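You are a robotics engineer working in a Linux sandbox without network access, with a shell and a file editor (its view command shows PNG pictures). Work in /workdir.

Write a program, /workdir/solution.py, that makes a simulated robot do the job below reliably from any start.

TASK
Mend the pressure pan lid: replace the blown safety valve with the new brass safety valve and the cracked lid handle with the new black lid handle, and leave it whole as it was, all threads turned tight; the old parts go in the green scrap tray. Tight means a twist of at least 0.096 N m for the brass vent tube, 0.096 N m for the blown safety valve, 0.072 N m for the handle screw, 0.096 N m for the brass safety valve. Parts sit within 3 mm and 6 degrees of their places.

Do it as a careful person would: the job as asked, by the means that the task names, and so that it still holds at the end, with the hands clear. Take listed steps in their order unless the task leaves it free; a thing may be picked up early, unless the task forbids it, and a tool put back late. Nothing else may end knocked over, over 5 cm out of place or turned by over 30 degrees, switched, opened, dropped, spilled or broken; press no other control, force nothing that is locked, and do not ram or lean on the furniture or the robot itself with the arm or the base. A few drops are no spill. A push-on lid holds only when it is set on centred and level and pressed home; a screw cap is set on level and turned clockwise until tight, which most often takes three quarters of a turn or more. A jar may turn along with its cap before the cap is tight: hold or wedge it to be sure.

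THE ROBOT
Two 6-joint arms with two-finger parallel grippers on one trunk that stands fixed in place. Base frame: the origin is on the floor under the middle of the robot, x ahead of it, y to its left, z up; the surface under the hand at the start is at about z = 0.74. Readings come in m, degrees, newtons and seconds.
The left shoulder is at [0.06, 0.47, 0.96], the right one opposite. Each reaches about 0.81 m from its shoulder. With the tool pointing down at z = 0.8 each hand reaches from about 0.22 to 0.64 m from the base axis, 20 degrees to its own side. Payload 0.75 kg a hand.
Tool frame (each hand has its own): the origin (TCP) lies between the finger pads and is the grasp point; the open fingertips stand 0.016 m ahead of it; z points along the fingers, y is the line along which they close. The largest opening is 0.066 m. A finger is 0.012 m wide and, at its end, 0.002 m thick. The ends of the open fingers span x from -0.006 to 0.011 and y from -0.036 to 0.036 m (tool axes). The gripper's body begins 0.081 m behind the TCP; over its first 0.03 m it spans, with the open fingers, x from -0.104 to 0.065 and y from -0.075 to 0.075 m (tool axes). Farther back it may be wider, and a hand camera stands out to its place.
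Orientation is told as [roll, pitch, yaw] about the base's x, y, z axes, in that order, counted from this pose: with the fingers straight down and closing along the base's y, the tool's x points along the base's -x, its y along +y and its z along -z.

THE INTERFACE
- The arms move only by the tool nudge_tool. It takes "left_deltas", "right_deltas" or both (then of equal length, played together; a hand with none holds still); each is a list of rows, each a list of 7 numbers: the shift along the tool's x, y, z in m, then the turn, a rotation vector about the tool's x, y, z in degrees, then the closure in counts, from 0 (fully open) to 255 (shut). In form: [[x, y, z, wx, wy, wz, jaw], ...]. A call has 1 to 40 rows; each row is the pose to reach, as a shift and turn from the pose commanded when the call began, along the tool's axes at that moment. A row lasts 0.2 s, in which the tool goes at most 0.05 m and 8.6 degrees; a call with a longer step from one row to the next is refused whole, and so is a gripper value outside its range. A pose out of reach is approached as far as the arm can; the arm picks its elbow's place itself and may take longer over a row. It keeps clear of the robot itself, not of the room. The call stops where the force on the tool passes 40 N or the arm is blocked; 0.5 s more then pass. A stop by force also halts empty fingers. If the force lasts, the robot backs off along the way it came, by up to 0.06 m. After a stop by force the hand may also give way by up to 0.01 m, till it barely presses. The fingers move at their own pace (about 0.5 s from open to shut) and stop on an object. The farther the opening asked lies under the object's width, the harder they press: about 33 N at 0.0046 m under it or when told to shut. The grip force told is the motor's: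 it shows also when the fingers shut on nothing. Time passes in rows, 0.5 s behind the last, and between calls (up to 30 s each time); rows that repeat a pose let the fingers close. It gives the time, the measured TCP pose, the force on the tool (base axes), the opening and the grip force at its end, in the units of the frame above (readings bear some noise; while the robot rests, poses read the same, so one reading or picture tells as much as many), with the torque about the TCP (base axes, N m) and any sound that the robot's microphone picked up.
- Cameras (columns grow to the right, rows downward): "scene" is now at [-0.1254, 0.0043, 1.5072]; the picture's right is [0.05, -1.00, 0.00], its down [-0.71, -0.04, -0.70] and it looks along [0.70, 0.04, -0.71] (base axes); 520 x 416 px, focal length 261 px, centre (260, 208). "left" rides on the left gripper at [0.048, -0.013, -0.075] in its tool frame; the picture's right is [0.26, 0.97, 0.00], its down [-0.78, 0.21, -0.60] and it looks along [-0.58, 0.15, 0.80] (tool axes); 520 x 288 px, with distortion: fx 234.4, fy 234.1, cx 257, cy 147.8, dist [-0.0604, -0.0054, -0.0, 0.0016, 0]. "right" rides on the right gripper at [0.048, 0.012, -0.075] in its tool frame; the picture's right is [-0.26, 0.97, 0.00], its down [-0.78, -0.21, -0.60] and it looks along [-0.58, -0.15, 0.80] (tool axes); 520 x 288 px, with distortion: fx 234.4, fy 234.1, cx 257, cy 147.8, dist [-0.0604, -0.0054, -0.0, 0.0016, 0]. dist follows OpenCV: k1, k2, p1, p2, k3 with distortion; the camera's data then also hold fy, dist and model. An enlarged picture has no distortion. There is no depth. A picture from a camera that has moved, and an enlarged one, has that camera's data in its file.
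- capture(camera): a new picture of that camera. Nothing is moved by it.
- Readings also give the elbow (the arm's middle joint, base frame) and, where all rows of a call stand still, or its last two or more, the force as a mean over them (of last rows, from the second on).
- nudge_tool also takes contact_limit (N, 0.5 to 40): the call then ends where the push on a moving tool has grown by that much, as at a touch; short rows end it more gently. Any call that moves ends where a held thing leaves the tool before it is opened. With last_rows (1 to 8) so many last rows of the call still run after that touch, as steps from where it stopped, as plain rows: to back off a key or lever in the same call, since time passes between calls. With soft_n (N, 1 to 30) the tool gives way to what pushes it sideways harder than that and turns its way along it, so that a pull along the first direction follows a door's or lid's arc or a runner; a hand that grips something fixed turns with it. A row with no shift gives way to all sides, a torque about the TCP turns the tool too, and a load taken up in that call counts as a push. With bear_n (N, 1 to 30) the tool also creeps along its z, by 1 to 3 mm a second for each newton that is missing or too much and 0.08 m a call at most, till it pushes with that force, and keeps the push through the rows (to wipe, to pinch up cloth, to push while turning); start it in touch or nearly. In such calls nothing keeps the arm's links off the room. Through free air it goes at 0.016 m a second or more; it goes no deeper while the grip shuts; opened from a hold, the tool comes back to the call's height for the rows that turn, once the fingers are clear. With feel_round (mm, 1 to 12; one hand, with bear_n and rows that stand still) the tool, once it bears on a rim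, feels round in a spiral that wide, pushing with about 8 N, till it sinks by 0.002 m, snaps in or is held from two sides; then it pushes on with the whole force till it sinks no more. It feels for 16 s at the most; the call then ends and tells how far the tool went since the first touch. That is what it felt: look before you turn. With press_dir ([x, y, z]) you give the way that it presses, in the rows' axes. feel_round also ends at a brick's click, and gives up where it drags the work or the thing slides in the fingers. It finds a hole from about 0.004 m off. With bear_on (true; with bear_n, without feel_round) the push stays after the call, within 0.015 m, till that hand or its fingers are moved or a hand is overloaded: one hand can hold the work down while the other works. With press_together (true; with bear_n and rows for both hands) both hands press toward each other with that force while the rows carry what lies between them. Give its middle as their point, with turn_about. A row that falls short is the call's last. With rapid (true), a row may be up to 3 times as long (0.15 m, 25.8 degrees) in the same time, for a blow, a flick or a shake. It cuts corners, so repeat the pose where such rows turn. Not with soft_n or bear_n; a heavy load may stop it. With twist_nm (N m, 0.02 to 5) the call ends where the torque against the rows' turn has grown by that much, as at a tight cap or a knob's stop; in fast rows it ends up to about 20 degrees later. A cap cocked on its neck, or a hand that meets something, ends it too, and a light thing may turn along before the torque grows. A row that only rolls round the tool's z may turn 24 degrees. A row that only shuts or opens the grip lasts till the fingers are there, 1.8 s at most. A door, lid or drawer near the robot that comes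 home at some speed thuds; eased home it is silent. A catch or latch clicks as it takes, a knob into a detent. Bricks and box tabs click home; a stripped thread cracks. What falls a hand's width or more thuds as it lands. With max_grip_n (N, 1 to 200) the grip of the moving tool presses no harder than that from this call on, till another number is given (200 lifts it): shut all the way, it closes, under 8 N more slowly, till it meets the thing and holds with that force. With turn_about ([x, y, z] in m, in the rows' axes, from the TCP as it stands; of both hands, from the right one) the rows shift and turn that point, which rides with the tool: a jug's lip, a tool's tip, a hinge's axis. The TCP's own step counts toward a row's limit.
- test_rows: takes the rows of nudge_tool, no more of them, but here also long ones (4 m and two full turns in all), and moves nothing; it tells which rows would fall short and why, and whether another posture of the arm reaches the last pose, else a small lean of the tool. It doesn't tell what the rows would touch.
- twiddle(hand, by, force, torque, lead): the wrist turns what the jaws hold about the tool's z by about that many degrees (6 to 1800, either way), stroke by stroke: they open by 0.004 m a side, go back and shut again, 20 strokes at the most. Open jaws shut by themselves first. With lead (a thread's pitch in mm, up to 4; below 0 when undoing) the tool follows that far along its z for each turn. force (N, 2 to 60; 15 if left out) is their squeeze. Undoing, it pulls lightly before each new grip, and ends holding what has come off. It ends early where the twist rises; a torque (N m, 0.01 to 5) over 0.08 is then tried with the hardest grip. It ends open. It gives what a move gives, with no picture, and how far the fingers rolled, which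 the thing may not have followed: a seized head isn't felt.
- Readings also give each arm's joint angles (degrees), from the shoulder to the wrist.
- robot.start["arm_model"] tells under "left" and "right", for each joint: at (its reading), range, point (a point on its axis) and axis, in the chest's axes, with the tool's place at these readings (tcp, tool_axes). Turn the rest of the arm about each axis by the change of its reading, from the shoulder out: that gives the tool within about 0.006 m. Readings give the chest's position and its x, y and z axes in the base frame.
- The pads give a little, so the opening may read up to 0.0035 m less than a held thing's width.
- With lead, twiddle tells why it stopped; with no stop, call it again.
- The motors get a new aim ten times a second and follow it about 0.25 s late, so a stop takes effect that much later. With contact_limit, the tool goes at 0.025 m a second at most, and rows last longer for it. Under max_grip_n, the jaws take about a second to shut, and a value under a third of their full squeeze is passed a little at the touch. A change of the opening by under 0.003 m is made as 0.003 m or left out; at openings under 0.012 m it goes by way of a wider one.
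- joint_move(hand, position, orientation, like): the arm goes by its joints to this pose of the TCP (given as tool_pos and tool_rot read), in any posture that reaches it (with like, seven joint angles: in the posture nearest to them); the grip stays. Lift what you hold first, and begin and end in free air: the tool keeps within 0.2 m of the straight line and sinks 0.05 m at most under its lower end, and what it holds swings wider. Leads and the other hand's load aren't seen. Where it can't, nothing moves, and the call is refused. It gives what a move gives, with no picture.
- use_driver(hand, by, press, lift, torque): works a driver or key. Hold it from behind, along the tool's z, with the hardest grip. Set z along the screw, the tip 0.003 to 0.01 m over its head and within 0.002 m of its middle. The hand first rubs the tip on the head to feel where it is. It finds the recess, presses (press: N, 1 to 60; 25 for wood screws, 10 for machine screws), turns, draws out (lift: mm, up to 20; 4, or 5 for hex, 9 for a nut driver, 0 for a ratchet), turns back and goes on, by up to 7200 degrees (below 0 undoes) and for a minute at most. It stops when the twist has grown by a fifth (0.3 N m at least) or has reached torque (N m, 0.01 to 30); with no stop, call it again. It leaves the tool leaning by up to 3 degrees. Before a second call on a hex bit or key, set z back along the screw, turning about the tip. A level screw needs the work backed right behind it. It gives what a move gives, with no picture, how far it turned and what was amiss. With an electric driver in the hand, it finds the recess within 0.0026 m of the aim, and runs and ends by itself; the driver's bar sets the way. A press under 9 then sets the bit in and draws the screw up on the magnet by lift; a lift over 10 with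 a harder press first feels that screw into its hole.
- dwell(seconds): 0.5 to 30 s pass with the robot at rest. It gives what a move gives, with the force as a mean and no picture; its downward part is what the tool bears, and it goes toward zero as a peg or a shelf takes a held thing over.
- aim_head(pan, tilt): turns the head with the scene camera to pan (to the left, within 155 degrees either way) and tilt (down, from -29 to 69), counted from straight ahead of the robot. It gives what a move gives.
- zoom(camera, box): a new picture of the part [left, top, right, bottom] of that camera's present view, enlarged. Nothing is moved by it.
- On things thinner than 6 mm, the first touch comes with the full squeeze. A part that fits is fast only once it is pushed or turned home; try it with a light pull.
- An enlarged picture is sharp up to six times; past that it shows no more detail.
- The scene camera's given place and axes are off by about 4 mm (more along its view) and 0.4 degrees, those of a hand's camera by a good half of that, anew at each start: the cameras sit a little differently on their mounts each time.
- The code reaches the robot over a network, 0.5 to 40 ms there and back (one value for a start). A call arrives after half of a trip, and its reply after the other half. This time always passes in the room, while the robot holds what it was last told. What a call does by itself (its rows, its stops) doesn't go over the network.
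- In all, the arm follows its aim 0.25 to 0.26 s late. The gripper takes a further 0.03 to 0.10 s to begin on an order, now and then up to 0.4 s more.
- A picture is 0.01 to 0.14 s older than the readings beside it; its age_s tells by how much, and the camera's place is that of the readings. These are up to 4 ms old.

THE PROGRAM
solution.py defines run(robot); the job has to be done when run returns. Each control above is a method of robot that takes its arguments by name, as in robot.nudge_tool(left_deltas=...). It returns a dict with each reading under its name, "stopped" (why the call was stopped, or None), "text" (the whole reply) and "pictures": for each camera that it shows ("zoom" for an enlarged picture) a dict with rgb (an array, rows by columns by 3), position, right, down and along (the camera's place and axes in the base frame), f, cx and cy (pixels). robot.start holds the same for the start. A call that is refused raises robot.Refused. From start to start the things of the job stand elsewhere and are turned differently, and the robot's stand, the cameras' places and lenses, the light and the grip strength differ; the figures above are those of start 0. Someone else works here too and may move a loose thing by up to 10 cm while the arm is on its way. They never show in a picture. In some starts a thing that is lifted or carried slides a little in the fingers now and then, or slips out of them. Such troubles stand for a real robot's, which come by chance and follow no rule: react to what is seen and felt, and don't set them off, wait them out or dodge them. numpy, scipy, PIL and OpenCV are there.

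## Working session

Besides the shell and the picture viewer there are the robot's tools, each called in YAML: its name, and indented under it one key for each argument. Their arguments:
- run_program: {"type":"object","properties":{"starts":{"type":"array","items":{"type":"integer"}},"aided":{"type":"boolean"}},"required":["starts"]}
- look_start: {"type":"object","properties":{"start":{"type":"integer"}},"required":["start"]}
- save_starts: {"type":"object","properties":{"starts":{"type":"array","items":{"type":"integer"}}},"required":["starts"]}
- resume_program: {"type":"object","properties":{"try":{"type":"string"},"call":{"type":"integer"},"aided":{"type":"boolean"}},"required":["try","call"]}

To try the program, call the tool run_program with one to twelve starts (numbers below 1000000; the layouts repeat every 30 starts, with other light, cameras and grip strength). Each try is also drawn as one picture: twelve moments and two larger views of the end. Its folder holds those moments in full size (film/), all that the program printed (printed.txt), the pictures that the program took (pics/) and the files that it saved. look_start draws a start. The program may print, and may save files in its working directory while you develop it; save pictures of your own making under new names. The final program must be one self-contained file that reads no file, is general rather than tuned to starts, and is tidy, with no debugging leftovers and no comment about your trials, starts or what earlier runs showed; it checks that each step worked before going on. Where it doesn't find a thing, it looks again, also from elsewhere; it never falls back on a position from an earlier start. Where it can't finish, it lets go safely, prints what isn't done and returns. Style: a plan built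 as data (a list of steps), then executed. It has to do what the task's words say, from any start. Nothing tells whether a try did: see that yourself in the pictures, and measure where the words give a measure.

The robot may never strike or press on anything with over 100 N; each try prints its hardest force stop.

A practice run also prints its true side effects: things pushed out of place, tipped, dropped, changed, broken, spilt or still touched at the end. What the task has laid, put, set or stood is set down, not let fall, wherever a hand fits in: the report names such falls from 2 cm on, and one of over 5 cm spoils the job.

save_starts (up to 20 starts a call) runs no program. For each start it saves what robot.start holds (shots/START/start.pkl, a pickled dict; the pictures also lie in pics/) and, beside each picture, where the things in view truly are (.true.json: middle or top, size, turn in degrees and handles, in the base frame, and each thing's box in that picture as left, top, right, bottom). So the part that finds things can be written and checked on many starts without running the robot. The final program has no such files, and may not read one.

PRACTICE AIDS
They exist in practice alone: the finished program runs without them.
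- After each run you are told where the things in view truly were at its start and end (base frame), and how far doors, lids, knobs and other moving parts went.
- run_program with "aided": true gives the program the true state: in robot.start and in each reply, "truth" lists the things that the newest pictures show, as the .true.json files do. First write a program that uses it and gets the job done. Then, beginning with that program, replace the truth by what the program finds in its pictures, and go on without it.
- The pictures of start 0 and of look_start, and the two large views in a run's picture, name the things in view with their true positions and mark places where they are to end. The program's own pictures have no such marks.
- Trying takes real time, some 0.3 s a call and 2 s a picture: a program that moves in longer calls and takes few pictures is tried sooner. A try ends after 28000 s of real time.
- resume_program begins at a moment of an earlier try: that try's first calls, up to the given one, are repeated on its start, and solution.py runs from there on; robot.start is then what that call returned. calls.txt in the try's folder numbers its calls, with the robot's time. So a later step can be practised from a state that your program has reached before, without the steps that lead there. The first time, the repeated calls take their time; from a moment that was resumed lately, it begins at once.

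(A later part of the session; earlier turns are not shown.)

```bash
cd /workdir && cat src/20_vision.py; cat exp/dev.py exp/watch.py exp/opt.py tools/rp.py
```

```text
# ---------------------------------------------------------------- pictures and edge fitting

GOOD, FAIR = 0.55, 0.35
score_of, cost_of = attrgetter("score"), attrgetter("cost")


class View:
    """One picture with the pose of its camera in the frame that the models are placed in."""

    def __init__(self, picture, camera=None):
        self.rgb = np.asarray(picture["rgb"])
        self.height, self.width = self.rgb.shape[:2]
        axes = np.array([picture["right"], picture["down"], picture["along"]], float).T
        u, _, v = np.linalg.svd(axes)
        self.camera = pose(picture["position"], u @ v) if camera is None else camera
        self.focal = np.array([picture["f"], picture.get("fy") or picture["f"]], float)
        self.centre = np.array([picture["cx"], picture["cy"]], float)
        dist = picture.get("dist")
        self.dist = np.zeros(5) if dist is None else np.asarray(dist, float)
        self.smooth = cv2.GaussianBlur(self.rgb.astype(np.float32), (0, 0), 0.8)

    @property
    def eye(self):
        return self.camera[:3, 3]

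    def bend(self, xy):
        k1, k2, p1, p2, k3 = self.dist
        x, y = xy[..., 0], xy[..., 1]
        r2 = np.minimum(x * x + y * y, 3.0)
        gain = 1 + r2 * (k1 + r2 * (k2 + r2 * k3))
        return np.stack([x * gain + 2 * p1 * x * y + p2 * (r2 + 2 * x * x),
                         y * gain + p1 * (r2 + 2 * y * y) + 2 * p2 * x * y], -1)

    def project(self, points):
        local = (np.asarray(points, float) - self.eye) @ self.camera[:3, :3]
        return self.bend(local[..., :2] / np.maximum(local[..., 2:], 1e-4)) * self.focal + self.centre

    def rays(self, pixels):
        seen = (np.asarray(pixels, float) - self.centre) / self.focal
        xy = seen.copy()
        for _ in range(8):
            xy += seen - self.bend(xy)
        return np.concatenate([xy, np.ones_like(xy[..., :1])], -1) @ self.camera[:3, :3].T

    def at_height(self, pixels, z):
        rays = self.rays(pixels)
        return self.eye + rays * (z - self.eye[2]) / np.minimum(rays[..., 2:], -1e-6)

    def scale(self, point):
        """Pixels per metre at a point."""
        return self.focal[0] / max((point - self.eye) @ self.camera[:3, 2], 0.01)

    def inside(self, pixels, margin=0.0):
        return ((pixels > margin) & (pixels < np.array([self.width, self.height]) - margin)).all(-1)

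    def from_above(self, middle, half, grain):
        """The same picture as a camera here that looks straight down shows it, round a point."""
        focal, size = (self.eye[2] - middle[2]) / grain, int(2 * half / grain)
        centre = size / 2 + (middle - self.eye)[[1, 0]] / grain
        data = dict(position=self.eye, right=(0, -1, 0), down=(-1, 0, 0), along=-UP, f=focal, cx=centre[0], cy=centre[1])
        grid = np.stack(np.meshgrid(np.arange(size), np.arange(size)), -1) + 0.5
        points = View(dict(data, rgb=self.rgb)).at_height(grid, middle[2])
        return View(dict(data, rgb=self.read(self.rgb, self.project(points))))

    def read(self, image, pixels):
        where = (np.asarray(pixels) - 0.5).astype(np.float32)
        return cv2.remap(image, where[..., 0], where[..., 1], cv2.INTER_LINEAR, borderMode=cv2.BORDER_REPLICATE)


class Outline:
    """Points on those edges of a placed model that a view shows, in the model's frame."""

    def __init__(self, view, model, place, others=(), spacing=4.0, most=700):
        eye = carry(inv(place), view.eye)
        starts, ends, weights = [], [], []
        for part in model:
            if part.weight > 0:
                a, b = part.edges(eye)
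                starts.append(a), ends.append(b), weights.append(np.full(len(a), part.weight))
        starts, ends, weights = (np.concatenate(x) for x in (starts, ends, weights))
        a, b = view.project(carry(place, starts)), view.project(carry(place, ends))
        size = np.array([view.width, view.height])
        outside = (np.maximum(a, b) < 0).any(1) | (np.minimum(a, b) > size).any(1)
        lengths = np.where(outside, 0.0, np.minimum(np.linalg.norm(b - a, axis=1), 2000.0))
        total = np.cumsum(lengths)
        marks = np.arange(0.5, total[-1] if len(total) else 0.0, max(spacing, lengths.sum() / (2 * most)))
        edge = np.searchsorted(total, marks)
        along = (1 - (total[edge] - marks) / lengths[edge])[:, None]
        points = starts[edge] + along * (ends - starts)[edge]
        keep = view.inside(view.project(carry(place, points)), 3)
        keep &= ~hidden(view.eye, carry(place, points), [(model, place)], -0.12 * MM)
        for other, where, margin in others:
            keep &= ~hidden(view.eye, carry(place, points), [(other, where)], margin)
        self.view = view
        self.points, self.weights = points[keep], weights[edge][keep]
        self.tangents = unit((ends - starts)[edge][keep])

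    def in_picture(self, place):
        pixels = self.view.project(carry(place, self.points))
        along = unit(self.view.project(carry(place, self.points + 1e-4 * self.tangents)) - pixels)
        return pixels, along, along[:, ::-1] * (1, -1)

    def match(self, place, spread):
        """For each point the likeliest edge near it: where it is, its normal and how clear it is."""
        reach = int(np.clip(2.5 * spread, 3, 40)) + 2
        pixels, along, across = self.in_picture(place)
        line = pixels[:, None] + across[:, None] * np.arange(-reach - 1, reach + 2)[:, None]
        colour = sum(self.view.read(self.view.smooth, line + step * along[:, None]) for step in (-1.5, 0, 1.5)) / 3
        strength, steep = (np.sqrt(((x[:, 2:] - x[:, :-2]) ** 2).mean(2)) for x in (tone_of(colour), colour))
        strength *= self.view.inside(line[:, 1:-1], 1)
        mid, before, after = strength[:, 3:-3], strength[:, 2:-4], strength[:, 4:-2]
        clear = np.clip(mid - 0.025, 0, None) / (mid + 0.06) * (mid >= before) * (mid > after)
        best = (clear * np.exp(-0.5 * (np.arange(3 - reach, reach - 2) / spread) ** 2)).argmax(1)
        rows, top = np.arange(len(pixels)), best + 3
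        for _ in range(2):
            top = top - 1 + np.stack([steep[rows, top + k] for k in (-1, 0, 1)]).argmax(0)
        before, mid, after = (steep[rows, top + k] for k in (-1, 0, 1))
        offsets = top - reach + np.clip(0.5 * (after - before) / np.maximum(2 * mid - before - after, 1e-6), -0.5, 0.5)
        return pixels + across * offsets[:, None], across, clear[rows, best]


def tone_of(colour):
    return np.log(colour + 22)


def hidden(eye, points, bodies, margin):
    out = np.zeros(len(points), bool)
    for model, place in bodies:
        back = inv(place)
        local_eye, local = carry(back, eye), carry(back, points)
        for part in model:
            if part.blocks and len(points):
                out |= part.hides(local_eye, local, margin)
    return out


class Fit:
    """A model's fitted place. `score` is the share of its edges that the pictures confirm, and `doubt`
    the covariance of the place, along and round its own axes at the point `about`."""

    def __init__(self, place, score=0.0, count=0, about=None, doubt=None):
        self.place, self.score, self.count, self.about, self.doubt = place, score, count, about, doubt


def doubts(shift_by, turn_by, axes=np.eye(3)):
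    """The covariance of a place that is unsure along (m) and round (degrees) three axes."""
    both = np.kron(np.eye(2), axes)
    return both @ np.diag(np.r_[np.broadcast_to(shift_by, 3), np.broadcast_to(turn_by, 3)] ** 2 + 1e-12) @ both.T


def fit(views, model, place, doubt, about=(0, 0, 0), others=(), start=2.0 * MM, expected=None):
    """Slide a model onto its edges. `doubt` is how far it may stray from `expected`, along and round its
    own axes at the point `about`; `start` is how far off its edges may be at first."""
    about, slack = np.asarray(about, float), np.linalg.cholesky(doubt)
    expected = place if expected is None else expected
    probes = np.diag([1e-5] * 3 + [1e-2] * 3)
    outlines = []
    for step, share in enumerate((1, 1, 0.7, 0.5, 0.35, 0.25, 0.15, 0.1, 0.05, 0, 0)):
        if step % 4 == 0:
            outlines = [o for o in (Outline(v, model or v.model, place, others) for v in views) if len(o.points) > 3]
        if not outlines:
            return Fit(place, about=about, doubt=doubt)
        slopes, misses, weights, spreads, worths = [], [], [], [], []
        for outline in outlines:
            scale = outline.view.scale(carry(place, about))
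            spread = max(share * start * scale, 1.0, 0.2 * MM * scale)
            goal, across, clear = outline.match(place, spread)
            pixels = outline.view.project(carry(place, outline.points))
            nudged = [outline.view.project(carry(place @ twist(p, about), outline.points)) for p in probes]
            slopes.append(np.stack([((n - pixels) * across).sum(1) for n in nudged], 1) / probes.diagonal())
            misses.append(((goal - pixels) * across).sum(1))
            weights.append(clear * outline.weights)
            spreads.append(np.full(len(clear), spread))
            worths.append(np.full(len(clear), min(0.15, 50 / len(clear))))
        slope, miss, weight, spread, worth = (np.concatenate(x) for x in (slopes, misses, weights, spreads, worths))
        strayed = np.linalg.solve(slack, twist_of(inv(expected) @ place, about))
        move, scaled = np.zeros(6), slope @ slack
        for _ in range(4):
            trust = worth * weight / (spread ** 2 * 0.5 + (miss - slope @ move) ** 2)
            left = np.linalg.inv(scaled.T @ (scaled * trust[:, None]) + np.eye(6))
            move = slack @ left @ (scaled.T @ (trust * miss) - strayed)
        place = place @ twist(move, about)
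    full = np.concatenate([o.weights for o in outlines])
    score = (np.minimum(weight * 2, full) * (np.abs(miss - slope @ move) < 1.2 * spread)).sum() / full.sum()
    return Fit(place, float(score), len(miss), about, slack @ left @ slack.T)


def responses(view, shrink):
    """For eight directions, how clearly an edge runs across each at every pixel of the shrunk picture."""
    small = cv2.resize(tone_of(view.smooth), None, fx=1 / shrink, fy=1 / shrink, interpolation=cv2.INTER_AREA)
    gx, gy = (cv2.Sobel(small, cv2.CV_32F, dx, 1 - dx) / 4 for dx in (1, 0))
    xx, xy, yy = (gx * gx).mean(2), (gx * gy).mean(2), (gy * gy).mean(2)
    strength = np.sqrt(xx + yy)
    clear = np.clip(strength - 0.02, 0, None) / (strength + 0.07)
    maps = []
    for a in np.arange(8) * np.pi / 8:
        share = (xx * np.cos(a) ** 2 + xy * np.sin(2 * a) + yy * np.sin(a) ** 2) / (xx + yy + 1e-9)
        maps.append((clear * (share ** 3 - 0.3)).astype(np.float32))
    return maps


def seek(view, model, places, reach, about=(0, 0, 0), others=(), grain=0.8 * MM, keep=3, level=False, apart=0.0):
    """Slide the outline of each trial place across the picture by up to `reach`, at its distance or else
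    `level`. Gives the best scores with their places, which lie at least `apart` from each other."""
    scale = view.scale(carry(places[0], about))
    shrink = max(1, int(round(grain * scale)))
    span = int(np.ceil(reach * scale / shrink))
    maps = [np.pad(m, span + 1) for m in responses(view, shrink)]
    found, blot = [], max(2, int(apart * scale / shrink))
    for place in places:
        outline = Outline(view, model, place, others, spacing=max(3.0, 1.5 * shrink), most=250)
        if len(outline.points) < 8:
            continue
        pixels, _, across = outline.in_picture(place)
        bins = np.round(np.arctan2(across[:, 1], across[:, 0]) * 8 / np.pi).astype(int) % 8
        total = np.zeros((2 * span + 1,) * 2, np.float32)
        for (u, v), k, weight in zip((pixels / shrink).astype(int) + 1, bins, outline.weights):
            total += weight * maps[k][v:v + 2 * span + 1, u:u + 2 * span + 1]
        total /= outline.weights.sum()
        for _ in range(keep):
            v, u = np.unravel_index(total.argmax(), total.shape)
            point = carry(place, about)
            pixel = view.project(point) + (np.array([u, v]) - span) * shrink
            there = (view.at_height(pixel, point[2]) if level
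                     else view.eye + view.rays(pixel) * view.focal[0] / view.scale(point))
            found.append((float(total[v, u]), pose(there - point) @ place))
            total[max(v - blot, 0):v + blot + 1, max(u - blot, 0):u + blot + 1] = -1
    best = []
    for score, place in sorted(found, key=lambda f: -f[0]):
        if len(best) < keep and all(np.linalg.norm(carry(place, about) - carry(other, about)) >= apart for _, other in best):
            best.append((score, place))
    return best


def find(views, model, place, doubt, about, others):
    """Seek a model as far round a place as the doubt allows, then fit it."""
    spread = np.sqrt(np.diag(doubt))
    reach = max(min(3 * spread[:3].max(), 35 * MM), 2 * spread[:3].max(), 3 * MM)
    shown = views[0].height / views[0].scale(carry(place, about))
    size = min(max(np.abs(part.points - about).max() for part in model), shown / 2)
    grain = max(reach / 14, np.radians(spread[3:].max()) * size / 12, 0.3 * MM)
    pitch = np.degrees(2.5 * grain / size)
    turns = [np.zeros(3)] + [np.eye(3)[axis] * sign * k * pitch for axis in range(3) for sign in (-1, 1)
                             for k in range(1, 1 + int(2.5 * spread[3 + axis] / pitch))]
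    trials = [place @ twist(np.r_[0, 0, 0, t], about) for t in turns]
    starts = [place] + [p for _, p in seek(views[0], model, trials, reach, about, others, grain, keep=2)]
    fits = [fit(views, model, start, doubt, about, others, min(4 * grain, 0.15 * size), place) for start in starts]
    return max(fits, key=score_of)


def find_any(views, model, place, guesses, about, others):
    """`find` with ever wider doubts, till the fit is good. Gives the best fit and which doubt led to it."""
    fits = []
    for doubt in guesses:
        fits.append(find(views, model, place, doubt, about, others))
        if fits[-1].score > GOOD:
            break
    which = int(np.argmax([seen.score - 0.04 * k for k, seen in enumerate(fits)]))
    return fits[which], which

# ======== dev only
import pickle,time as _time,traceback,base64,builtins
np.set_printoptions(precision=1,suppress=True,linewidth=200)
CALLS=[]; PICS={}; LOOKS=[]; STATES={}; TRUTH={}; BASE=[0]; JOB=[None]; T0=_time.time(); LOG=open('log.txt','w')
def N(): return BASE[0]+len(CALLS)
def P(*a): builtins.print('#%d'%N(),*a,file=LOG); LOG.flush()
def print(*a): builtins.print(*a); P('>>>',*a)
def tw(a,b,about=(0,0,0)): return twist_of(inv(a)@b,np.array(about,float))*[1e3,1e3,1e3,1,1,1]
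def note(truth):
    for t in truth or []:
        if 'centre' in t and not(t['name']=='pressure pan lid' and t['centre'][2]>0.84):
            TRUTH.setdefault(t['name'],{})
    for name in {t['name'] for t in truth or [] if 'centre' in t}:
        TRUTH[name]=(N(),[t for t in truth if t['name']==name and 'centre' in t])
TRUE_NAME={'lid':'pressure pan lid','repair tray':'repair tray','scrap tray':'green scrap tray','cracked handle':'cracked lid handle','guard':'steel hand guard','inner screw':'handle screw','outer screw':'handle screw','blown valve':'blown safety valve','new valve':'brass safety valve','new handle':'black lid handle','screwdriver':'cross screwdriver'}
def true_of(thing):
    n,ts=TRUTH.get(TRUE_NAME[thing.name]) or (0,[])
    if not ts or N()-n>4: return ''
    pts=carry(thing.place,np.vstack([p.points for p in thing.kind.model])); mid=(pts.min(0)+pts.max(0))/2
    t=min(ts,key=lambda t:np.linalg.norm(np.array(t['centre'])-mid))
    return 'TRUE %s y%d t%d'%(' '.join('%d'%round(x*1e3) for x in t['centre']),t['yaw'],t['tilt'])
_call=Link.call
def _spy(s,control,**k):
    try: r=_call(s,control,**k)
    except s.robot.Refused as e: P('REFUSED',control,e); raise
    CALLS.append(dict(control=control,args=k,reply={a:v for a,v in r.items() if a not in('pictures','text')}))
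    note(r.get('truth'))
    if r.get('stopped'): P('STOPPED',r['stopped'])
    extra=[l for l in r.get('text','').split('\n') if any(w in l for w in('sound','heard','microph'))]
    if extra: P('SOUND',extra)
    for c,p in r.get('pictures',{}).items():
        if control in('capture','zoom'):
            p['id']=N(); PICS[N()]=dict(p,rgb=cv2.imencode('.jpg',np.asarray(p['rgb']),[cv2.IMWRITE_JPEG_QUALITY,96,cv2.IMWRITE_JPEG_SAMPLING_FACTOR,cv2.IMWRITE_JPEG_SAMPLING_FACTOR_444])[1].tobytes(),cam=k['camera'])
    return r
Link.call=_spy
_vi=View.__init__
def _v(s,picture,camera=None): _vi(s,picture,camera); s.id=picture.get('id')
View.__init__=_v
def ref(x): return None if x is None else getattr(x,'side',None) or x.name
ARMF=('offsets','doubt','learnt_at','mount','jaw','aim','touching','calibrated')
def state(job):
    return pickle.dumps(dict(call=N(),now={k:v for k,v in job.link.now.items() if k not in('pictures','text','truth','arm_model')},
        arms=[{n:getattr(a,n) for n in ARMF} for a in job.arms],
        things={n:{k:(ref(v) if k in('holder','viewer') else [(ref(h),x) for h,x in v] if k=='hints' else v) for k,v in t.__dict__.items() if k not in('kind','post')} for n,t in job.things.items()},
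        job={k:v for k,v in job.__dict__.items() if isinstance(v,(np.ndarray,float,int,str,tuple)) and k not in('arms','bases')}))
def restore(job,blob,now=False):
    S=pickle.loads(blob); by=lambda n: None if n is None else job.things.get(n) or getattr(job,n)
    if now: job.link.now=S['now']
    for a,d in zip(job.arms,S['arms']): a.__dict__.update(d); a.read()
    for n,d in S['things'].items(): job.things[n].__dict__.update({k:(by(v) if k in('holder','viewer') else [(by(h),x) for h,x in v] if k=='hints' else v) for k,v in d.items()})
    job.__dict__.update(S['job']); return S
def begin_of(robot):
    st={k:v for k,v in robot.start.items() if k not in('pictures','text')}
    st['pictures']={c:dict(p,rgb=np.zeros_like(np.asarray(p['rgb']))[...,:1].astype(bool).astype(np.uint8)) for c,p in robot.start['pictures'].items()}
    for p in st['pictures'].values(): p['shape']=p.pop('rgb').shape[:2]
    return st
def with_pictures(st):
    return dict(st,pictures={c:dict(p,rgb=np.zeros((*p['shape'],3),np.uint8)) for c,p in st['pictures'].items()})
BEGIN={}
def dump():
    pickle.dump(dict(calls=CALLS,base=BASE[0],looks=LOOKS,states=STATES,begin=BEGIN),open('calls.pkl','wb')); pickle.dump(PICS,open('pics.pkl','wb'))
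LAST=[None]
_fa=find_any
def find_any(*a):
    out=_fa(*a); LAST[0]=(out[0].score,out[0].count,out[1]); return out
_sight=Bench.sight
def _s(s,arm,views,base,point,without=None):
    LOOKS.append(dict(n=N(),f='sight',state=state(s),arm=arm.side,views=[(v.id,v.camera) for v in views],thing=base.name,point=point,without=ref(without)))
    old=inv(arm.place)@base.place; about=carry(inv(base.place),point); t=_time.time()
    ok=_sight(s,arm,views,base,point,without); LOOKS[-1].update(after=state(s),score=LAST[0][0])
    P('  sight',arm.side[0],base.name,'%.2f n%d w%d'%LAST[0],tw(old,inv(arm.place)@base.place,about),'offs',arm.offsets,'at %d %d y%.1f'%(*(base.place[:2,3]*1e3).round(),yaw_of(base.place)),true_of(base),'%.1fs'%(_time.time()-t)); return ok
Bench.sight=_s
_refit=Bench.refit
def _r(s,arm,views,thing,slacks):
    LOOKS.append(dict(n=N(),f='refit',state=state(s),arm=arm.side,views=[(v.id,v.camera) for v in views],thing=thing.name,slacks=slacks))
    old=thing.place; ok=_refit(s,arm,views,thing,slacks); LOOKS[-1].update(after=state(s),score=LAST[0][0])
    fr=arm.place if thing.holder is arm else thing.holder.place if thing.holder else np.eye(4)
    P('  refit',arm.side[0],thing.name,'%.2f n%d w%d'%LAST[0],'moved',twist_of(inv(fr)@thing.place@inv(old)@fr,carry(inv(fr)@old,thing.kind.focus))*[1e3,1e3,1e3,1,1,1],'on',ref(thing.holder),thing.seat[:3,3]*1e3,'y%d t%d'%(yaw_of(thing.seat),angle_between(thing.place[:3,2],UP)),true_of(thing)); return ok
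Bench.refit=_r
def logged(cls,name,fmt):
    f=getattr(cls,name)
    def g(s,*a,**k):
        n=N(); out=f(s,*a,**k); P(*fmt(s,out,N()-n,*a,**k)); return out
    setattr(cls,name,g)
logged(Arm,'settle',lambda s,o,n,goal,point=TIP,**k:('    settle',n,s.miss(goal,point)*[1e3,1e3,1e3,1,1,1]))
logged(Arm,'line_up',lambda s,o,n,goal,point=TIP,**k:('    line_up',n,s.miss(goal,point)*[1e3,1e3,1e3,1,1,1]))
logged(Arm,'plumb',lambda s,o,n,level,point=TIP:('    plumb off %.1f'%((s.height(point)-level)*1e3),'F',s.force))
logged(Arm,'sink',lambda s,o,n,level,point=TIP,**k:('    sink',n,'left %.1f'%(o*1e3),'xyz',carry(s.place,point)*1e3,'F',s.force))
logged(Arm,'grip',lambda s,o,n,opening:('    grip',s.side[0],opening,'%.1f'%(o*1e3),s.link.now[s.side+'_grip_force']))
logged(Arm,'bear',lambda s,o,n,newtons=0:('    bear',newtons,'xyz',carry(s.place,TIP)*1e3,'F',s.force))
logged(Arm,'roll',lambda s,o,n,degrees,pace=23.5,**k:('    roll %.1f'%degrees,k,'q %.1f'%s.joints[5],'T %.3f'%s.torque,'op %.1f'%(s.opening*1e3)))
logged(Arm,'strokes',lambda s,o,n,starts,end:('    strokes',len(starts),'%.0f'%starts[0],end,'xyz',carry(s.place,TIP)*1e3,'F',s.force,'op %.1f T %.2f'%(s.opening*1e3,s.torque),'real',round(_time.time()-T0)))
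logged(Arm,'calibrate',lambda s,o,n:('calibrated',s.side,s.mount[:3,3]*1e3))
logged(Bench,'travel',lambda s,o,n,arm,goal,opening=None:('   travel',arm.side[0],n,'to',carry(goal,TIP)*1e3,'miss',arm.miss(goal,TIP)*[1e3,1e3,1e3,1,1,1]))
logged(Job,'wrench',lambda s,o,n,part,sign,**k:('  wrench',o[0],'along %.1f'%o[1],'wound %d'%part.wound))
logged(Job,'lid_follows',lambda s,o,n,*a:('  follows',o,[round(x,2) for x in FITS[-2:]]))
logged(Job,'engage',lambda s,o,n,part,sign:('  engage',n,'rise %.1f wound %d'%(part.rise*1e3,part.wound),'tip',carry(inv(s.lid.place)@s.left.place,TIP)*1e3-part.seat[:3,3]*[1e3,1e3,0]))
FITS=[]; _fit=fit
def fit(*a,**k):
    o=_fit(*a,**k); FITS.append(o.score); return o
def lean(T): return round(angle_between(T[:3,2],-UP))
_seize=Hands.seize
def _sz(s,arm,thing,c):
    T=thing.place@c.grip.tool; P(' TAKE',arm.side,thing.name,'cost %.1f'%c.cost,'lean',lean(T),'open',round(c.opening*1e3),'tip',carry(c.grip.tool,TIP)*1e3,'q',arm.posture(T).round()); _seize(s,arm,thing,c)
Hands.seize=_sz
_put=Hands.put
def _pt(s,arm,thing,spot,c):
    T=spot.place(c.seat)@inv(thing.seat); P(' PUT',arm.side,thing.name,ref(spot.holder),c.seat[:3,3]*1e3,round(yaw_of(c.seat)),'cost %.1f'%c.cost,'lean',lean(T),'open',round(c.opening*1e3),'q',arm.posture(T).round()); _put(s,arm,thing,spot,c)
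Hands.put=_pt
class Halt(Exception): pass
STOP_AT=[None]; MAX_SETBACKS=[99]; DEADLINE=[1e9]
def traced(i,step):
    def skill(job,*a):
        if i==STOP_AT[0] or _time.time()-T0>DEADLINE[0]: raise Halt()
        STATES.setdefault(i,state(job)); P('STEP',i,step.text,'t',job.link.now['t'],'real',round(_time.time()-T0))
        try: step.skill(job,*a)
        except Trouble:
            STATES['t%d'%N()]=state(job); MAX_SETBACKS[0]-=1; dump()
            if MAX_SETBACKS[0]<0: P(traceback.format_exc(limit=-3)); raise Halt()
            raise
    return step._replace(skill=skill)
SAVED=None; FIRST=[0]
def run(robot):
    if SAVED: 
        robot.start.update({k:v for k,v in with_pictures(SAVED['begin']).items() if k in('arm_model','chest position','chest axes','pictures')})
    BEGIN.update(SAVED['begin'] if SAVED else begin_of(robot)); note(robot.start.get('truth'))
    job=JOB[0]=Job(robot)
    if SAVED: BASE[0]=restore(job,SAVED['state'])['call']
    try:
        extra(job)
        left=execute(job,[traced(i,s) for i,s in enumerate(PLAN)][FIRST[0]:])
        for arm in job.arms: job.park(arm)
        print('left:',[s.text for s in left][:1],'real',round(_time.time()-T0))
    except Halt: print('halted; real',round(_time.time()-T0))
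    except Exception: P(traceback.format_exc()); print('CRASH',traceback.format_exc()[-200:])
    finally: STATES['end']=state(job); dump()
def extra(job): pass

# ---- finder logging and drop tests
_locate=Finder.locate
def _lc(s,b):
    FITS.clear(); _locate(s,b); P('located',b.name,b.seat[:3,3]*1e3,'y%.1f'%yaw_of(b.seat),np.round(np.array(FITS)*100),true_of(b))
Finder.locate=_lc
logged(Finder,'map_table',lambda s,o,n:('edges',(s.edges*1e3).round().tolist()))
logged(Finder,'guesses',lambda s,o,n,view,thing,postures,middle,half:('  guesses',view.id,middle[:2]*1e3,' '.join('%.2f@%d,%d'%(a,*(p[:2]*1e3)) for a,p in sorted(o,key=lambda g:-g[0])[:3])))
_ident=Finder.identify
def _id(s,t,point):
    LOOKS.append(dict(n=N(),f='identify',state=state(s),thing=t.name,point=point)); FITS.clear(); ok=_ident(s,t,point)
    P(' identify',t.name,point*1e3,ok,np.round(np.array(FITS[-22:])*100),*((carry(t.place,t.kind.middle)*1e3,'t%d'%angle_between(t.place[:3,2],UP),ref(t.holder),true_of(t)) if ok else ())); return ok
Finder.identify=_id
_search=Finder.search
def _se(s,t):
    P('SEARCH',t.name,[ (np.round(np.array(v['centre'])*1e3).tolist(),v['tilt']) for v in TRUTH.get(TRUE_NAME[t.name],(0,[]))[1]]); _search(s,t); P('FOUND',t.name,ref(t.holder))
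Finder.search=_se
DROPS={}
def which():
    if 'small whistle weight' not in TRUTH or not DROPS: return None
    c=np.array(TRUTH['small whistle weight'][1][0]['centre'][:2])
    return next((v for k,v in DROPS.items() if np.linalg.norm(c-k)<0.004),None)
DROP=[None]
_put2=Hands.put
def _pd(s,arm,thing,spot,c):
    if DROP[0] and DROP[0][0]==thing.name:
        _,base,at=DROP[0]; DROP[0]=None; where=carry(s.things[base].place,np.array(at)*MM)
        s.travel(arm,pose(where-thing.focus)@arm.place); P('DROP TEST',thing.name); arm.grip(arm.opening+0.02); arm.grip(0.0)
    _put2(s,arm,thing,spot,c)
Hands.put=_pd
def extra(job): DROP[0]=which()
STOP_AT[0]=None; MAX_SETBACKS[0]=9; DEADLINE[0]=7500
DROPS.update({(0.489, 0.092): ('inner screw', 'lid', (0, 130, 50)), (0.454, 0.114): ('guard', 'repair tray', (40, -20, 60)), (0.426, 0.061): ('new valve', 'lid', (50, 40, 75))})
"""Offline replay. from rp import *; R=Run('024_start5'); R.show(n)"""
import glob,sys,pickle,time,os
os.makedirs('/tmp/rp',exist_ok=True); _cwd=os.getcwd(); os.chdir('/tmp/rp')
for f in sorted(glob.glob('/workdir/src/*.py'))+['/workdir/exp/dev.py','/workdir/tools/draw.py']: exec(compile(open(f).read(),f,'exec'))
os.chdir(_cwd)
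print=builtins.print
QUIET=[False]
def P(*a):
    if not QUIET[0]: builtins.print(*a)
class FakeRobot:
    class Refused(Exception): pass
    def __init__(s,start): s.start=start
class Run:
    def __init__(s,name):
        s.D=pickle.load(open(f'/workdir/runs/{name}/calls.pkl','rb')); s.pics=pickle.load(open(f'/workdir/runs/{name}/pics.pkl','rb'))
        s.job=Job(FakeRobot(with_pictures(s.D['begin']))); s.looks=s.D['looks']
    def call(s,n): return s.D['calls'][n-1-s.D['base']]
    def picture(s,n):
        p=s.pics[n]; return dict(p,rgb=cv2.imdecode(np.frombuffer(p['rgb'],np.uint8),1))
    def look(s,n,f=None,k=0): return [l for l in s.looks if l['n']==n and f in(None,l['f'])][k]
    def at(s,l,after=False):
        restore(s.job,l['after' if after and 'after' in l else 'state'],True); arm=getattr(s.job,l['arm'])
        return arm,[View(s.picture(i),arm.place@arm.mount) for i,_ in l['views']]
    def drawn(s,n,sc=1.5,raw=False,which=None):
        l=[l for l in s.looks if l['n']==n][-1]; arm,views=s.at(l,True); out=[]
        for v in (views if which is None else [views[which]]):
            bodies=[(t.kind.model,t.place) for t in s.job.known()]
            out.append(cv2.resize(v.rgb[...,::-1],None,fx=sc,fy=sc,interpolation=cv2.INTER_CUBIC) if raw else overlay(v,bodies+[(fingers(arm.opening),arm.place)],[arm.in_view()],sc))
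        return out
def save(name,ims,cols=2):
    h=max(i.shape[0] for i in ims); w=max(i.shape[1] for i in ims); rows=-(-len(ims)//cols); out=np.zeros((rows*h,cols*w,3),np.uint8)
    for k,i in enumerate(ims): out[k//cols*h:k//cols*h+i.shape[0],k%cols*w:k%cols*w+i.shape[1]]=i
    cv2.imwrite(f'/workdir/view/{name}.png',out)
```

```bash
cd /workdir && cat src/10_geom.py src/65_find.py; cat tools/lg.sh tools/draw.py; ls runs | tail -30
```

```text
from collections import Counter, namedtuple
from contextlib import suppress
from copy import copy
from itertools import product
from operator import attrgetter

import cv2
import numpy as np
from scipy.spatial import ConvexHull
from scipy.spatial.transform import Rotation

MM = 0.001
TABLE = 0.74
UP = np.array([0.0, 0.0, 1.0])
DOWNWARD = np.diag([-1.0, 1.0, -1.0])


# ---------------------------------------------------------------- poses (4 x 4 matrices)

def turn(degrees):
    """Rotation matrix of a rotation vector in degrees."""
    return cv2.Rodrigues(np.radians(np.asarray(degrees, float)))[0]


def turn_of(rot):
    """Rotation vector in degrees of a rotation matrix."""
    axis = np.array([rot[2, 1] - rot[1, 2], rot[0, 2] - rot[2, 0], rot[1, 0] - rot[0, 1]]) / 2
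    sine, cosine = np.sqrt(axis @ axis), (np.trace(rot) - 1) / 2
    if sine < 1e-6 and cosine < 0:
        return Rotation.from_matrix(rot).as_rotvec(degrees=True)
    return axis * np.degrees(np.arctan2(sine, cosine) / sine if sine > 0 else 1.0)


def pose(pos=(0, 0, 0), rot=None):
    out = np.eye(4)
    out[:3, 3] = pos
    if rot is not None:
        out[:3, :3] = rot
    return out


def shift(x=0.0, y=0.0, z=0.0):
    return pose((x, y, z))


def spin(degrees):
    return pose(rot=turn((0, 0, degrees)))


def flat(x, y, z, yaw):
    return pose((x, y, z), turn((0, 0, yaw)))


def inv(a):
    return pose(-a[:3, :3].T @ a[:3, 3], a[:3, :3].T)


def carry(a, points):
    return np.asarray(points, float) @ a[:3, :3].T + a[:3, 3]


def yaw_of(a):
    return float(np.degrees(np.arctan2(a[1, 0], a[0, 0])))


def wrap(degrees, period=360.0):
    return (degrees + period / 2) % period - period / 2


def unit(v):
    v = np.asarray(v, float)
    return v / np.maximum(np.linalg.norm(v, axis=-1, keepdims=True), 1e-12)


def angle_between(a, b):
    return float(np.degrees(np.arccos(np.clip(unit(a) @ unit(b), -1, 1))))


def align(a, b):
    """The least rotation that takes direction a to direction b."""
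    axis = np.cross(unit(a), unit(b))
    if np.linalg.norm(axis) < 1e-9:
        axis = np.cross(unit(a), (0.6, 0.8, 0.01))
    return turn(unit(axis) * angle_between(a, b))


def twist(step, about):
    """The motion of a shift (m) and a turn (degrees) about a point."""
    rot = turn(step[3:])
    return pose(about - rot @ about + step[:3], rot)


def twist_of(motion, about):
    return np.r_[carry(motion, about) - about, turn_of(motion[:3, :3])]


# ---------------------------------------------------------------- shapes (given in mm)

class Solid:
    """A convex body. Its outline counts as an edge, and so does every fold sharper than `fold`.
    One without weight isn't looked for; one that doesn't block is hollow."""

    def __init__(self, points, fold=28.0, weight=1.0, blocks=True):
        self.points = np.asarray(points, float) * MM
        self.weight, self.blocks = weight, blocks
        hull = ConvexHull(self.points)
        face, corner = np.nonzero(hull.neighbors > np.arange(len(hull.neighbors))[:, None])
        other = hull.neighbors[face, corner]
        normals = hull.equations[:, :3]
        bend = np.degrees(np.arccos(np.clip((normals[face] * normals[other]).sum(1), -1, 1)))
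        real = bend > 0.05
        face, corner, other = face[real], corner[real], other[real]
        self.starts = self.points[hull.simplices[face, (corner + 1) % 3]]
        self.ends = self.points[hull.simplices[face, (corner + 2) % 3]]
        self.sides = hull.equations[face], hull.equations[other]
        self.sharp = bend[real] > fold
        self.planes = hull.equations[np.unique(hull.equations.round(6), axis=0, return_index=True)[1]]
        self.middle = (self.points.min(0) + self.points.max(0)) / 2
        self.radius = np.linalg.norm(self.points - self.middle, axis=1).max()

    def moved(self, by):
        other, back = copy(self), inv(by)
        for name in ("points", "starts", "ends", "middle"):
            setattr(other, name, carry(by, getattr(self, name)))
        other.sides, other.planes = [side @ back for side in self.sides], self.planes @ back
        return other

    def edges(self, eye):
        first, second = (side[:, :3] @ eye + side[:, 3] > 0 for side in self.sides)
        seen = (first != second) | (first & self.sharp)
        return self.starts[seen], self.ends[seen]

    def hides(self, eye, points, margin):
        rays = points - eye
        way = unit(rays)
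        near = np.linalg.norm(np.cross(way, self.middle - eye), axis=1) < self.radius + abs(margin)
        out = np.zeros(len(points), bool)
        if near.any():
            slope = rays[near] @ self.planes[:, :3].T
            slope[np.abs(slope) < 1e-12] = 1e-12
            at = -(self.planes[:, :3] @ eye + self.planes[:, 3] - margin) / slope
            enter = np.where(slope < 0, at, 0.0).max(1)
            out[near] = enter < np.where(slope > 0, at, 1.0).min(1)
        return out

    def depth(self, points):
        """How far each point lies outside (at least), or inside where negative."""
        return (points @ self.planes[:, :3].T + self.planes[:, 3]).max(1)


class Ring:
    """A circle drawn on a surface that faces up, such as the rim of a hole."""

    blocks = False

    def __init__(self, x, y, z, radius, weight=1.0):
        self.points = np.array(circle(radius, z, x, y, 64)) * MM
        self.normal, self.weight = UP, weight

    def moved(self, by):
        other = copy(self)
        other.points, other.normal = carry(by, self.points), by[:3, :3] @ self.normal
        return other

    def edges(self, eye):
        keep = slice(None) if (eye - self.points[0]) @ self.normal > 0 else slice(0)
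        return self.points[keep], np.roll(self.points, 1, 0)[keep]


def circle(radius, z, x=0.0, y=0.0, n=48):
    return [(x + radius * np.cos(a), y + radius * np.sin(a), z) for a in np.arange(n) * 2 * np.pi / n]


def lathe(profile, x=0.0, y=0.0, n=48, **options):
    return Solid([p for radius, z in profile for p in circle(radius, z, x, y, n)], **options)


def box(x0, x1, half_y, z0, z1, y=0.0, **options):
    return Solid([(x, y + side, z) for x in (x0, x1) for side in (-half_y, half_y) for z in (z0, z1)], **options)


def rounded(corners, radius, **options):
    """The hull of balls round the given points: only its outline shows."""
    ball = [(radius * np.cos(e) * np.cos(a), radius * np.cos(e) * np.sin(a), radius * np.sin(e))
            for e in np.radians(np.arange(-90, 91, 30)) for a in np.radians(np.arange(0, 360, 30))]
    return Solid((np.array(corners, float)[:, None] + ball).reshape(-1, 3), fold=180.0, **options)


def moved(model, by):
    return [part.moved(by) for part in model]


def samples(model, step):
    """Points along the edges of a model, about a step apart."""
    points = np.vstack([np.linspace(a, b, int(np.linalg.norm(b - a) / step * 2) + 2)
                        for part in model if part.blocks for a, b in zip(part.starts, part.ends)])
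    return points[np.unique((points / step).round(), axis=0, return_index=True)[1]]


def clearance(solids, points, most):
    """How far the points stay from the solids and the table, up to `most`."""
    least, low, high = min(most, points[:, 2].min() - TABLE), points.min(0) - most, points.max(0) + most
    for solid in solids:
        if (solid.middle + solid.radius > low).all() and (solid.middle - solid.radius < high).all():
            least = min(least, solid.depth(points).min())
    return least


# ---------------------------------------------------------------- finding things

Trial = namedtuple("Trial", "score place tilt")
HEAD_POSES = ((10, 52), (32, 47), (-18, 56))
FLAT_ON_TABLE = doubts((10 * MM, 10 * MM, 5 * MM), (0.3, 0.3, 4))


class Finder(Bench):
    """Finds the trays and the lid with the head camera, and loose parts with any camera."""

    def overview(self, pan, tilt):
        for arm in self.arms:
            self.park(arm)
        self.link.call("aim_head", pan=pan, tilt=tilt)
        return View(self.link.picture("scene"))

    def locate(self, base):
        """Find a tray or the lid: roughly in the whole picture, then in enlarged ones."""
        about, fits = np.array([0.0, 0.0, 0.02]), []
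        base.lost = True
        for head in HEAD_POSES:
            wide, model = self.overview(*head), self.whole(base)[1]
            top, guesses = wide.from_above(np.array([0.48, 0.12, TABLE]) + about, 0.75, 3 * MM), []
            for y in (-0.22, 0.12, 0.46):
                trials = [flat(0.48, y, TABLE, yaw) for yaw in range(0, 180 if base is self.scrap else 360, 5)]
                guesses += seek(top, model, trials, 0.2, about, grain=6 * MM, keep=2, level=True)
            others = [other for other in self.known() if other in self.bases]
            for _, place in sorted(guesses, key=lambda guess: -guess[0]):
                if all(gap(place, other.place)[0] > 0.1 for other in others):
                    view = View(self.link.enlarged("scene", wide, carry(place, base.kind.middle), 0.36))
                    fits.append(find([view], model, place, FLAT_ON_TABLE, about, []))
                    if fits[-1].score > 0.65:
                        break
            best = max(fits, key=score_of, default=Fit(None))
            if best.score > (FAIR if head == HEAD_POSES[-1] else GOOD):
                base.seat, base.lost, base.viewer = flat(*best.place[:2, 3], TABLE, yaw_of(best.place)), False, None
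                return
        raise Trouble(f"the {base.name} is nowhere to be seen")

    def map_table(self):
        """Find the table's near and left edge: the first long straight ones beyond the things. Behind them and
        to their right, only a little more room is counted on."""
        view = self.overview(*HEAD_POSES[0])
        corners = np.vstack([carry(base.place, base.kind.points) for base in self.bases]) * (1, 1, 0) + TABLE * UP
        low, high = corners.min(0), corners.max(0)
        edges = [(1, 0, -high[0] - 0.03), (0, -1, low[1] - 0.1)]
        for bearing, corner, span in ((180, low, low[1] - high[1]), (90, (low[0], high[1], TABLE), low[0] - high[0] - 0.25)):
            normals = np.array([turn((0, 0, bearing + angle))[:, 0] for angle in np.arange(-5, 5.1, 0.5)])
            starts = corner + np.arange(-0.03, 0.25, 0.003)[:, None] * turn((0, 0, bearing))[:, 0]
            lines = (np.cross(UP, normals)[:, None] * np.linspace(0, span, 50)[:, None]).reshape(-1, 3)
            tone = tone_of(view.read(view.smooth, view.project(starts[:, None] + lines))).reshape(len(starts), len(normals), -1, 3)
            contrast = np.quantile(np.abs(tone[2:] - tone[:-2]).mean(3), 0.15, axis=2)
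            first = np.append(np.flatnonzero(contrast.max(1) > 0.08), 12)[0]
            step, angle = np.unravel_index(contrast[:first + 4].argmax(), contrast.shape)
            edges.append((*normals[angle, :2], -normals[angle] @ starts[step + 1]))
        self.edges = np.array(edges)

    def guesses(self, view, thing, postures, middle, half):
        """Where round a point of the table a picture shows something like a part, as scores and points."""
        kind = thing.kind
        grain = np.clip(kind.size / 24, MM, 5 * MM)
        top = view.from_above(middle + 0.01 * UP, half + kind.size, grain / 1.02)
        trials = [pose(middle + 2 * MM * UP) @ place for place in kind.turned(postures)]
        found = seek(top, kind.model, trials, half, kind.middle, grain=grain, keep=5, level=True, apart=kind.size / 2)
        guesses = []
        for score, place in found:
            point = self.landing(view.eye, carry(place, kind.middle))
            place = pose(point - carry(place, kind.middle)) @ place
            seen = fit([view], kind.model, place, doubts(3 * MM, 12), kind.middle, start=2 * grain)
            guesses.append((score + seen.score, point))
        return guesses

    def landing(self, eye, point):
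        """Where on a line of sight a thing lies that would have its middle at `point` on the bare table."""
        ray, height = (eye - point) / (eye - point)[2], point[2] - TABLE - 2 * MM
        feet = point - height * UP + ray * np.arange(0, 0.055, 0.002)[:, None]
        inside = np.min([solid.depth(feet) for solid in self.solids()], axis=0) < 0
        return feet[np.append(inside, False).argmin()] + height * UP

    def scans(self, thing, last):
        """Batches of guesses from the head camera and the hand cameras: first round a place, then everywhere."""
        kind = thing.kind
        half, postures = (0.1, [kind.rests, kind.leans]) if kind.thread else (0.1 + kind.size / 4, [kind.rests])
        grid = [last * (1, 1, 0) + (2 * half * x, 2 * half * y, TABLE) for x, y in product((-2, -1, 0, 1, 2), range(-5, 6))]
        grid = sorted((p for p in grid if self.brink(p[None])[0] > -0.8 * half), key=lambda p: np.linalg.norm(p - last))
        near = [p for p in grid if np.linalg.norm(p - last) < 3.1 * half]
        for head, tiles, swept in zip(HEAD_POSES, (near, grid), (near, grid[len(near):])):
            wide = self.overview(*head)
            views = [View(self.link.enlarged("scene", wide, tile, 2.2 * half + kind.size)) for tile in tiles]
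            for some in postures:
                yield [guess for view, tile in zip(views, tiles) for guess in self.guesses(view, thing, some, tile, half)]
            for tile in swept:
                arm = self.nearest_arm(tile)
                tool = self.vantage(arm, tile - 0.06 * unit((tile - arm.chain.points[0]) * (1, 1, 0)), 0.2)
                if arm.strain(tool) < np.inf:
                    self.travel(arm, tool, 0.066)
                    yield self.guesses(arm.views(tile, 2.4 * half)[0], thing, sum(postures, []), tile, half)

    def identify(self, thing, point):
        """Look from two sides whether a part lies at a point, and how. That it rests is likelier than that it leans."""
        arm, kind = self.nearest_arm(point), thing.kind
        grain, trials = np.clip(kind.size / 40, 0.5 * MM, 3 * MM), None
        if arm.learnt_at is None:
            self.visit(arm, min(self.bases, key=lambda base: arm.distance(base.focus)))
        for side, least in ((0, 0.58), (70, 0.66)):
            tool, base = self.vantage(arm, point, 0.06 + kind.size / 3, side), self.under(point)
            if arm.strain(tool) == np.inf:
                return False
            self.travel(arm, tool, 0.06)
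            if base:
                self.sight(arm, arm.views(point, 0.2), base, point)
            views, others = arm.views(point, kind.size + (0.025 if trials else 0.05)), self.hiders(arm, point, thing)

            def weigh(method, place, tilt, before=None):
                doubt = doubts(3 * MM if before else 6 * MM, (tilt, tilt, 8), place[:3, :3].T)
                seen = method(views, kind.model, place, doubt, kind.middle, others)
                score = seen.score + (0.06 if tilt < 5 else 0.0)
                return Trial(score if before is None else 0.4 * before + 0.6 * score, seen.place, tilt)

            if trials:
                trials = [weigh(find, trial.place, trial.tilt, trial.score) for trial in trials]
            else:
                trials = []
                for postures, tilt in ((kind.rests, 2.5), (kind.leans, 9.0)):
                    places = [pose(point - carry(place, kind.middle)) @ place for place in kind.turned(postures)]
                    starts = seek(views[0], kind.model, places, 0.024, kind.middle, others, grain, keep=7)
                    trials += sorted((weigh(fit, place, tilt) for _, place in starts), key=score_of)[-3:]
            best = max(trials, key=score_of, default=None)
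            if not best or best.score < least or self.twin_at(thing, carry(best.place, kind.middle)):
                return False
            point = carry(best.place, kind.middle)
        thing.put(self.under(point), best.place)
        thing.lost, thing.seen, thing.viewer = False, True, arm
        self.ground(arm, thing)
        return True

    def under(self, point):
        """The tray or lid that a point lies over, or None."""
        for base in self.known():
            local = carry(inv(base.place), point)
            if base in self.bases and base.kind.model[0].depth(np.array([[*local[:2], 5 * MM]]))[0] < 0:
                return base
        return None

    def twin_at(self, thing, point):
        """Whether another part of the same kind is known to lie at a point."""
        return any(other.kind is thing.kind and np.linalg.norm(carry(other.place, thing.kind.middle) - point) < 0.01
                   for other in self.known(thing))

    def search(self, thing):
        """Find a part: first at the seats where it was or was to go, then anywhere."""
        last, tried = self.tray.focus if thing.seat is None else thing.focus, []
        for holder, seat in [hint for hint in thing.hints if gap(Spot(hint[0], []).place(hint[1]), thing.place)[0] < 0.05]:
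            thing.holder, thing.seat, thing.lost = holder, seat, False
            with suppress(Lost):
                self.visit(self.nearest_arm(thing.focus), thing)
            if not thing.lost and (thing.score > 0.6 or holder and holder.lost):
                return
        thing.lost, thing.hints, pool = True, [], []
        for count, guesses in enumerate(self.scans(thing, last)):
            pool = sorted(pool + guesses, key=lambda guess: 0.6 * np.linalg.norm(guess[1] - last) - guess[0])
            for _ in range(3):
                pool = [(score, point) for score, point in pool if self.brink(point[None])[0] > -0.01
                        and not self.twin_at(thing, point) and all(np.linalg.norm(point - other) > 0.015 for other in tried)]
                point = next((point for score, point in pool if score > max(0.92 - 0.08 * count, 0.68)), None)
                if point is not None:
                    tried.append(point)
                    if self.identify(thing, point):
                        return
        raise Trouble(f"the {thing.name} is nowhere to be seen")
#!/bin/bash
# lg.sh run from to [grep -v pattern]
awk -v a=$2 -v b=$3 '{n=substr($1,2)+0; if(n>=a && n<=b && substr($1,1,1)=="#") print}' runs/$1/log.txt | grep -Ev "${4:-^\$}" | sed -E 's/offs \[[^]]*\] //; s/ +/ /g; s/\[ /[/g; s/ \]/]/g; s/ [0-9.]+s$//' | cut -c1-170
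def overlay(view,bodies,others=(),sc=2,gamma=0.8,color=(0,0,255)):
    im=(255*(view.rgb[...,::-1]/255.)**gamma).astype(np.uint8)
    im=cv2.resize(im,None,fx=sc,fy=sc,interpolation=cv2.INTER_CUBIC)
    cols=[color,(255,0,255),(0,200,255),(255,128,0)]
    for k,(model,place) in enumerate(bodies):
        o=Outline(view,model,place,others,spacing=2.5,most=3000)
        if len(o.points)==0: continue
        for u,v in view.project(carry(place,o.points))*sc:
            im[int(v):int(v)+1,int(u):int(u)+1]=cols[k%4]
            if sc>=1.5: im[int(v):int(v)+2,int(u):int(u)+1]=cols[k%4]
    return im
024_start2
024_start5
024_start7
025_start1
026_start1
027_start5
028_start0
028_start1
028_start10
028_start11
028_start16
028_start2
028_start3
028_start4
028_start5
028_start7
028_start8
028_start9
029_start0
029_start1
029_start10
029_start11
029_start16
029_start2
029_start3
029_start4
029_start5
029_start7
029_start8
029_start9
```

```bash
cd /workdir && for s in 0 1 2 3 4 5 7 8 9 10 11 16; do echo "== $s: $(grep -E 'STEP' runs/029_start$s/log.txt | awk '{printf "%s@%s(%d) ", $3, substr($1,2), $(NF-2)}')"; done; ls runs/029_start5
```

```text
== 0: 0@0(0) 1@44(50) 2@75(89) 3@191(314) 4@413(657) 5@462(711) 6@516(780) 7@564(841) 7@583(885) 7@600(924) 7@617(964) 7@634(1003) 7@651(1043) 
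== 1: 0@0(0) 1@45(52) 2@75(100) 2@246(293) 2@376(429) 2@570(630) 2@701(767) 2@845(918) 
== 2: 0@0(0) 1@44(48) 2@73(88) 3@188(318) 4@337(594) 5@382(650) 6@434(716) 6@498(801) 7@498(801) 8@549(866) 9@612(989) 10@669(1078) 11@712(1129) 12@768(1227) 13@817(1272) 14@862(1320) 14@892(1353) 14@898(1368) 14@904(1379) 14@910(1392) 14@916(1406) 
== 3: 0@0(0) 1@48(81) 2@77(119) 3@213(367) 4@393(674) 5@443(735) 6@489(799) 7@538(856) 8@586(929) 9@651(1054) 10@700(1125) 11@829(1284) 12@866(1362) 13@901(1395) 14@959(1456) 15@1005(1506) 15@1061(1584) 15@1119(1652) 15@1357(1948) 15@1358(1958) 15@1359(1968) 
== 4: 0@0(0) 1@46(51) 2@79(123) 3@210(377) 4@372(660) 5@427(726) 6@483(802) 7@536(873) 8@580(930) 9@636(1049) 10@697(1137) 10@957(1420) 10@1193(1669) 11@1235(1719) 12@1283(1805) 13@1318(1842) 14@1364(1891) 14@1412(1951) 14@1467(2009) 14@1521(2066) 14@1573(2118) 14@1630(2174) 
== 5: 0@0(0) 1@46(49) 2@51(59) 3@205(325) 4@352(599) 5@397(647) 6@450(717) 7@501(783) 8@565(890) 9@628(1018) 10@712(1124) 11@765(1186) 12@814(1277) 13@849(1310) 14@899(1361) 14@959(1429) 14@1012(1479) 14@1065(1531) 14@1121(1587) 15@1169(1630) 16@1224(1696) 17@1268(1747) 18@1396(2004) 18@1980(2624) 19@2046(2689) 20@2150(2889) 21@2478(3224) 
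== 7: 0@0(0) 1@44(51) 2@75(97) 3@220(361) 4@427(689) 5@472(748) 6@529(822) 7@576(885) 7@605(930) 7@634(964) 8@680(1014) 9@748(1143) 10@811(1237) 10@868(1312) 11@916(1359) 12@967(1446) 13@1005(1482) 14@1072(1559) 14@1122(1622) 14@1175(1686) 15@1220(1724) 16@1401(1942) 16@1599(2178) 17@1624(2204) 18@1734(2434) 18@1773(2478) 18@2434(3183) 18@3081(3878) 
== 8: 0@0(0) 1@46(73) 2@50(81) 3@212(363) 4@337(619) 5@383(669) 6@443(738) 7@485(786) 8@575(919) 9@639(1048) 10@714(1143) 10@750(1208) 10@838(1328) 
== 9: 0@0(0) 1@46(49) 2@72(86) 3@229(356) 4@378(634) 5@423(687) 6@478(752) 7@523(813) 8@580(895) 9@637(1012) 10@724(1121) 11@901(1325) 12@947(1413) 13@982(1449) 14@1037(1505) 14@1090(1569) 15@1146(1620) 16@1196(1679) 17@1265(1760) 18@1522(2168) 18@1776(2442) 18@1928(2603) 18@2068(2750) 18@2202(2890) 18@2333(3025) 
== 10: 0@0(0) 1@46(49) 2@82(99) 3@184(322) 4@297(562) 5@351(621) 6@402(683) 7@448(746) 8@497(811) 9@566(943) 10@654(1057) 10@706(1119) 11@746(1165) 12@788(1252) 13@823(1286) 14@879(1342) 15@930(1398) 16@991(1468) 17@1050(1535) 18@1149(1752) 18@2061(2698) 18@3002(3657) 18@3938(4617) 
== 11: 0@0(0) 1@44(52) 2@69(101) 3@223(367) 4@440(706) 5@494(772) 6@549(846) 7@595(904) 8@649(982) 9@733(1129) 9@909(1340) 9@1065(1525) 9@1226(1717) 9@1387(1909) 9@1536(2088) 
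== 16: 0@0(0) 1@44(50) 2@75(88) 3@211(338) 4@385(634) 5@426(680) 6@478(748) 7@523(805) 8@578(883) 9@645(1013) 10@743(1143) 11@783(1190) 12@823(1267) 13@858(1301) 13@886(1338) 13@892(1366) 13@898(1392) 13@904(1416) 13@910(1442) 
calls.pkl
calls.txt
film
film.png
log.txt
pics
pics.pkl
printed.txt
solution.py
```

```bash
cd /workdir && grep -nE "STEP|>>>|STOP" runs/029_start0/log.txt | tail -16 | cut -c1-150
```

```text
341:#413 STEP 4 stand the inner screw in the rack t 657.4 real 1262
377:#462 STEP 5 stand the outer screw in the rack t 711.1 real 1326
416:#516 STEP 6 lay the guard in the repair tray t 780.5 real 1412
449:#564 STEP 7 lay the cracked handle in the scrap tray t 841.0 real 1481
457:#574 >>> Setback in 'lay the cracked handle in the scrap tray': the lid is not where it was
463:#583 STEP 7 lay the cracked handle in the scrap tray t 885.3 real 1521
470:#591 >>> Setback in 'lay the cracked handle in the scrap tray': the lid is not where it was
476:#600 STEP 7 lay the cracked handle in the scrap tray t 924.8 real 1556
483:#608 >>> Setback in 'lay the cracked handle in the scrap tray': the lid is not where it was
489:#617 STEP 7 lay the cracked handle in the scrap tray t 964.0 real 1588
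496:#625 >>> Setback in 'lay the cracked handle in the scrap tray': the lid is not where it was
502:#634 STEP 7 lay the cracked handle in the scrap tray t 1003.6 real 1620
509:#642 >>> Setback in 'lay the cracked handle in the scrap tray': the lid is not where it was
515:#651 STEP 7 lay the cracked handle in the scrap tray t 1043.0 real 1654
525:#663 >>> Setback in 'lay the cracked handle in the scrap tray': the lid is not where it was
527:#666 >>> left: ['lay the cracked handle in the scrap tray'] real 1683
```

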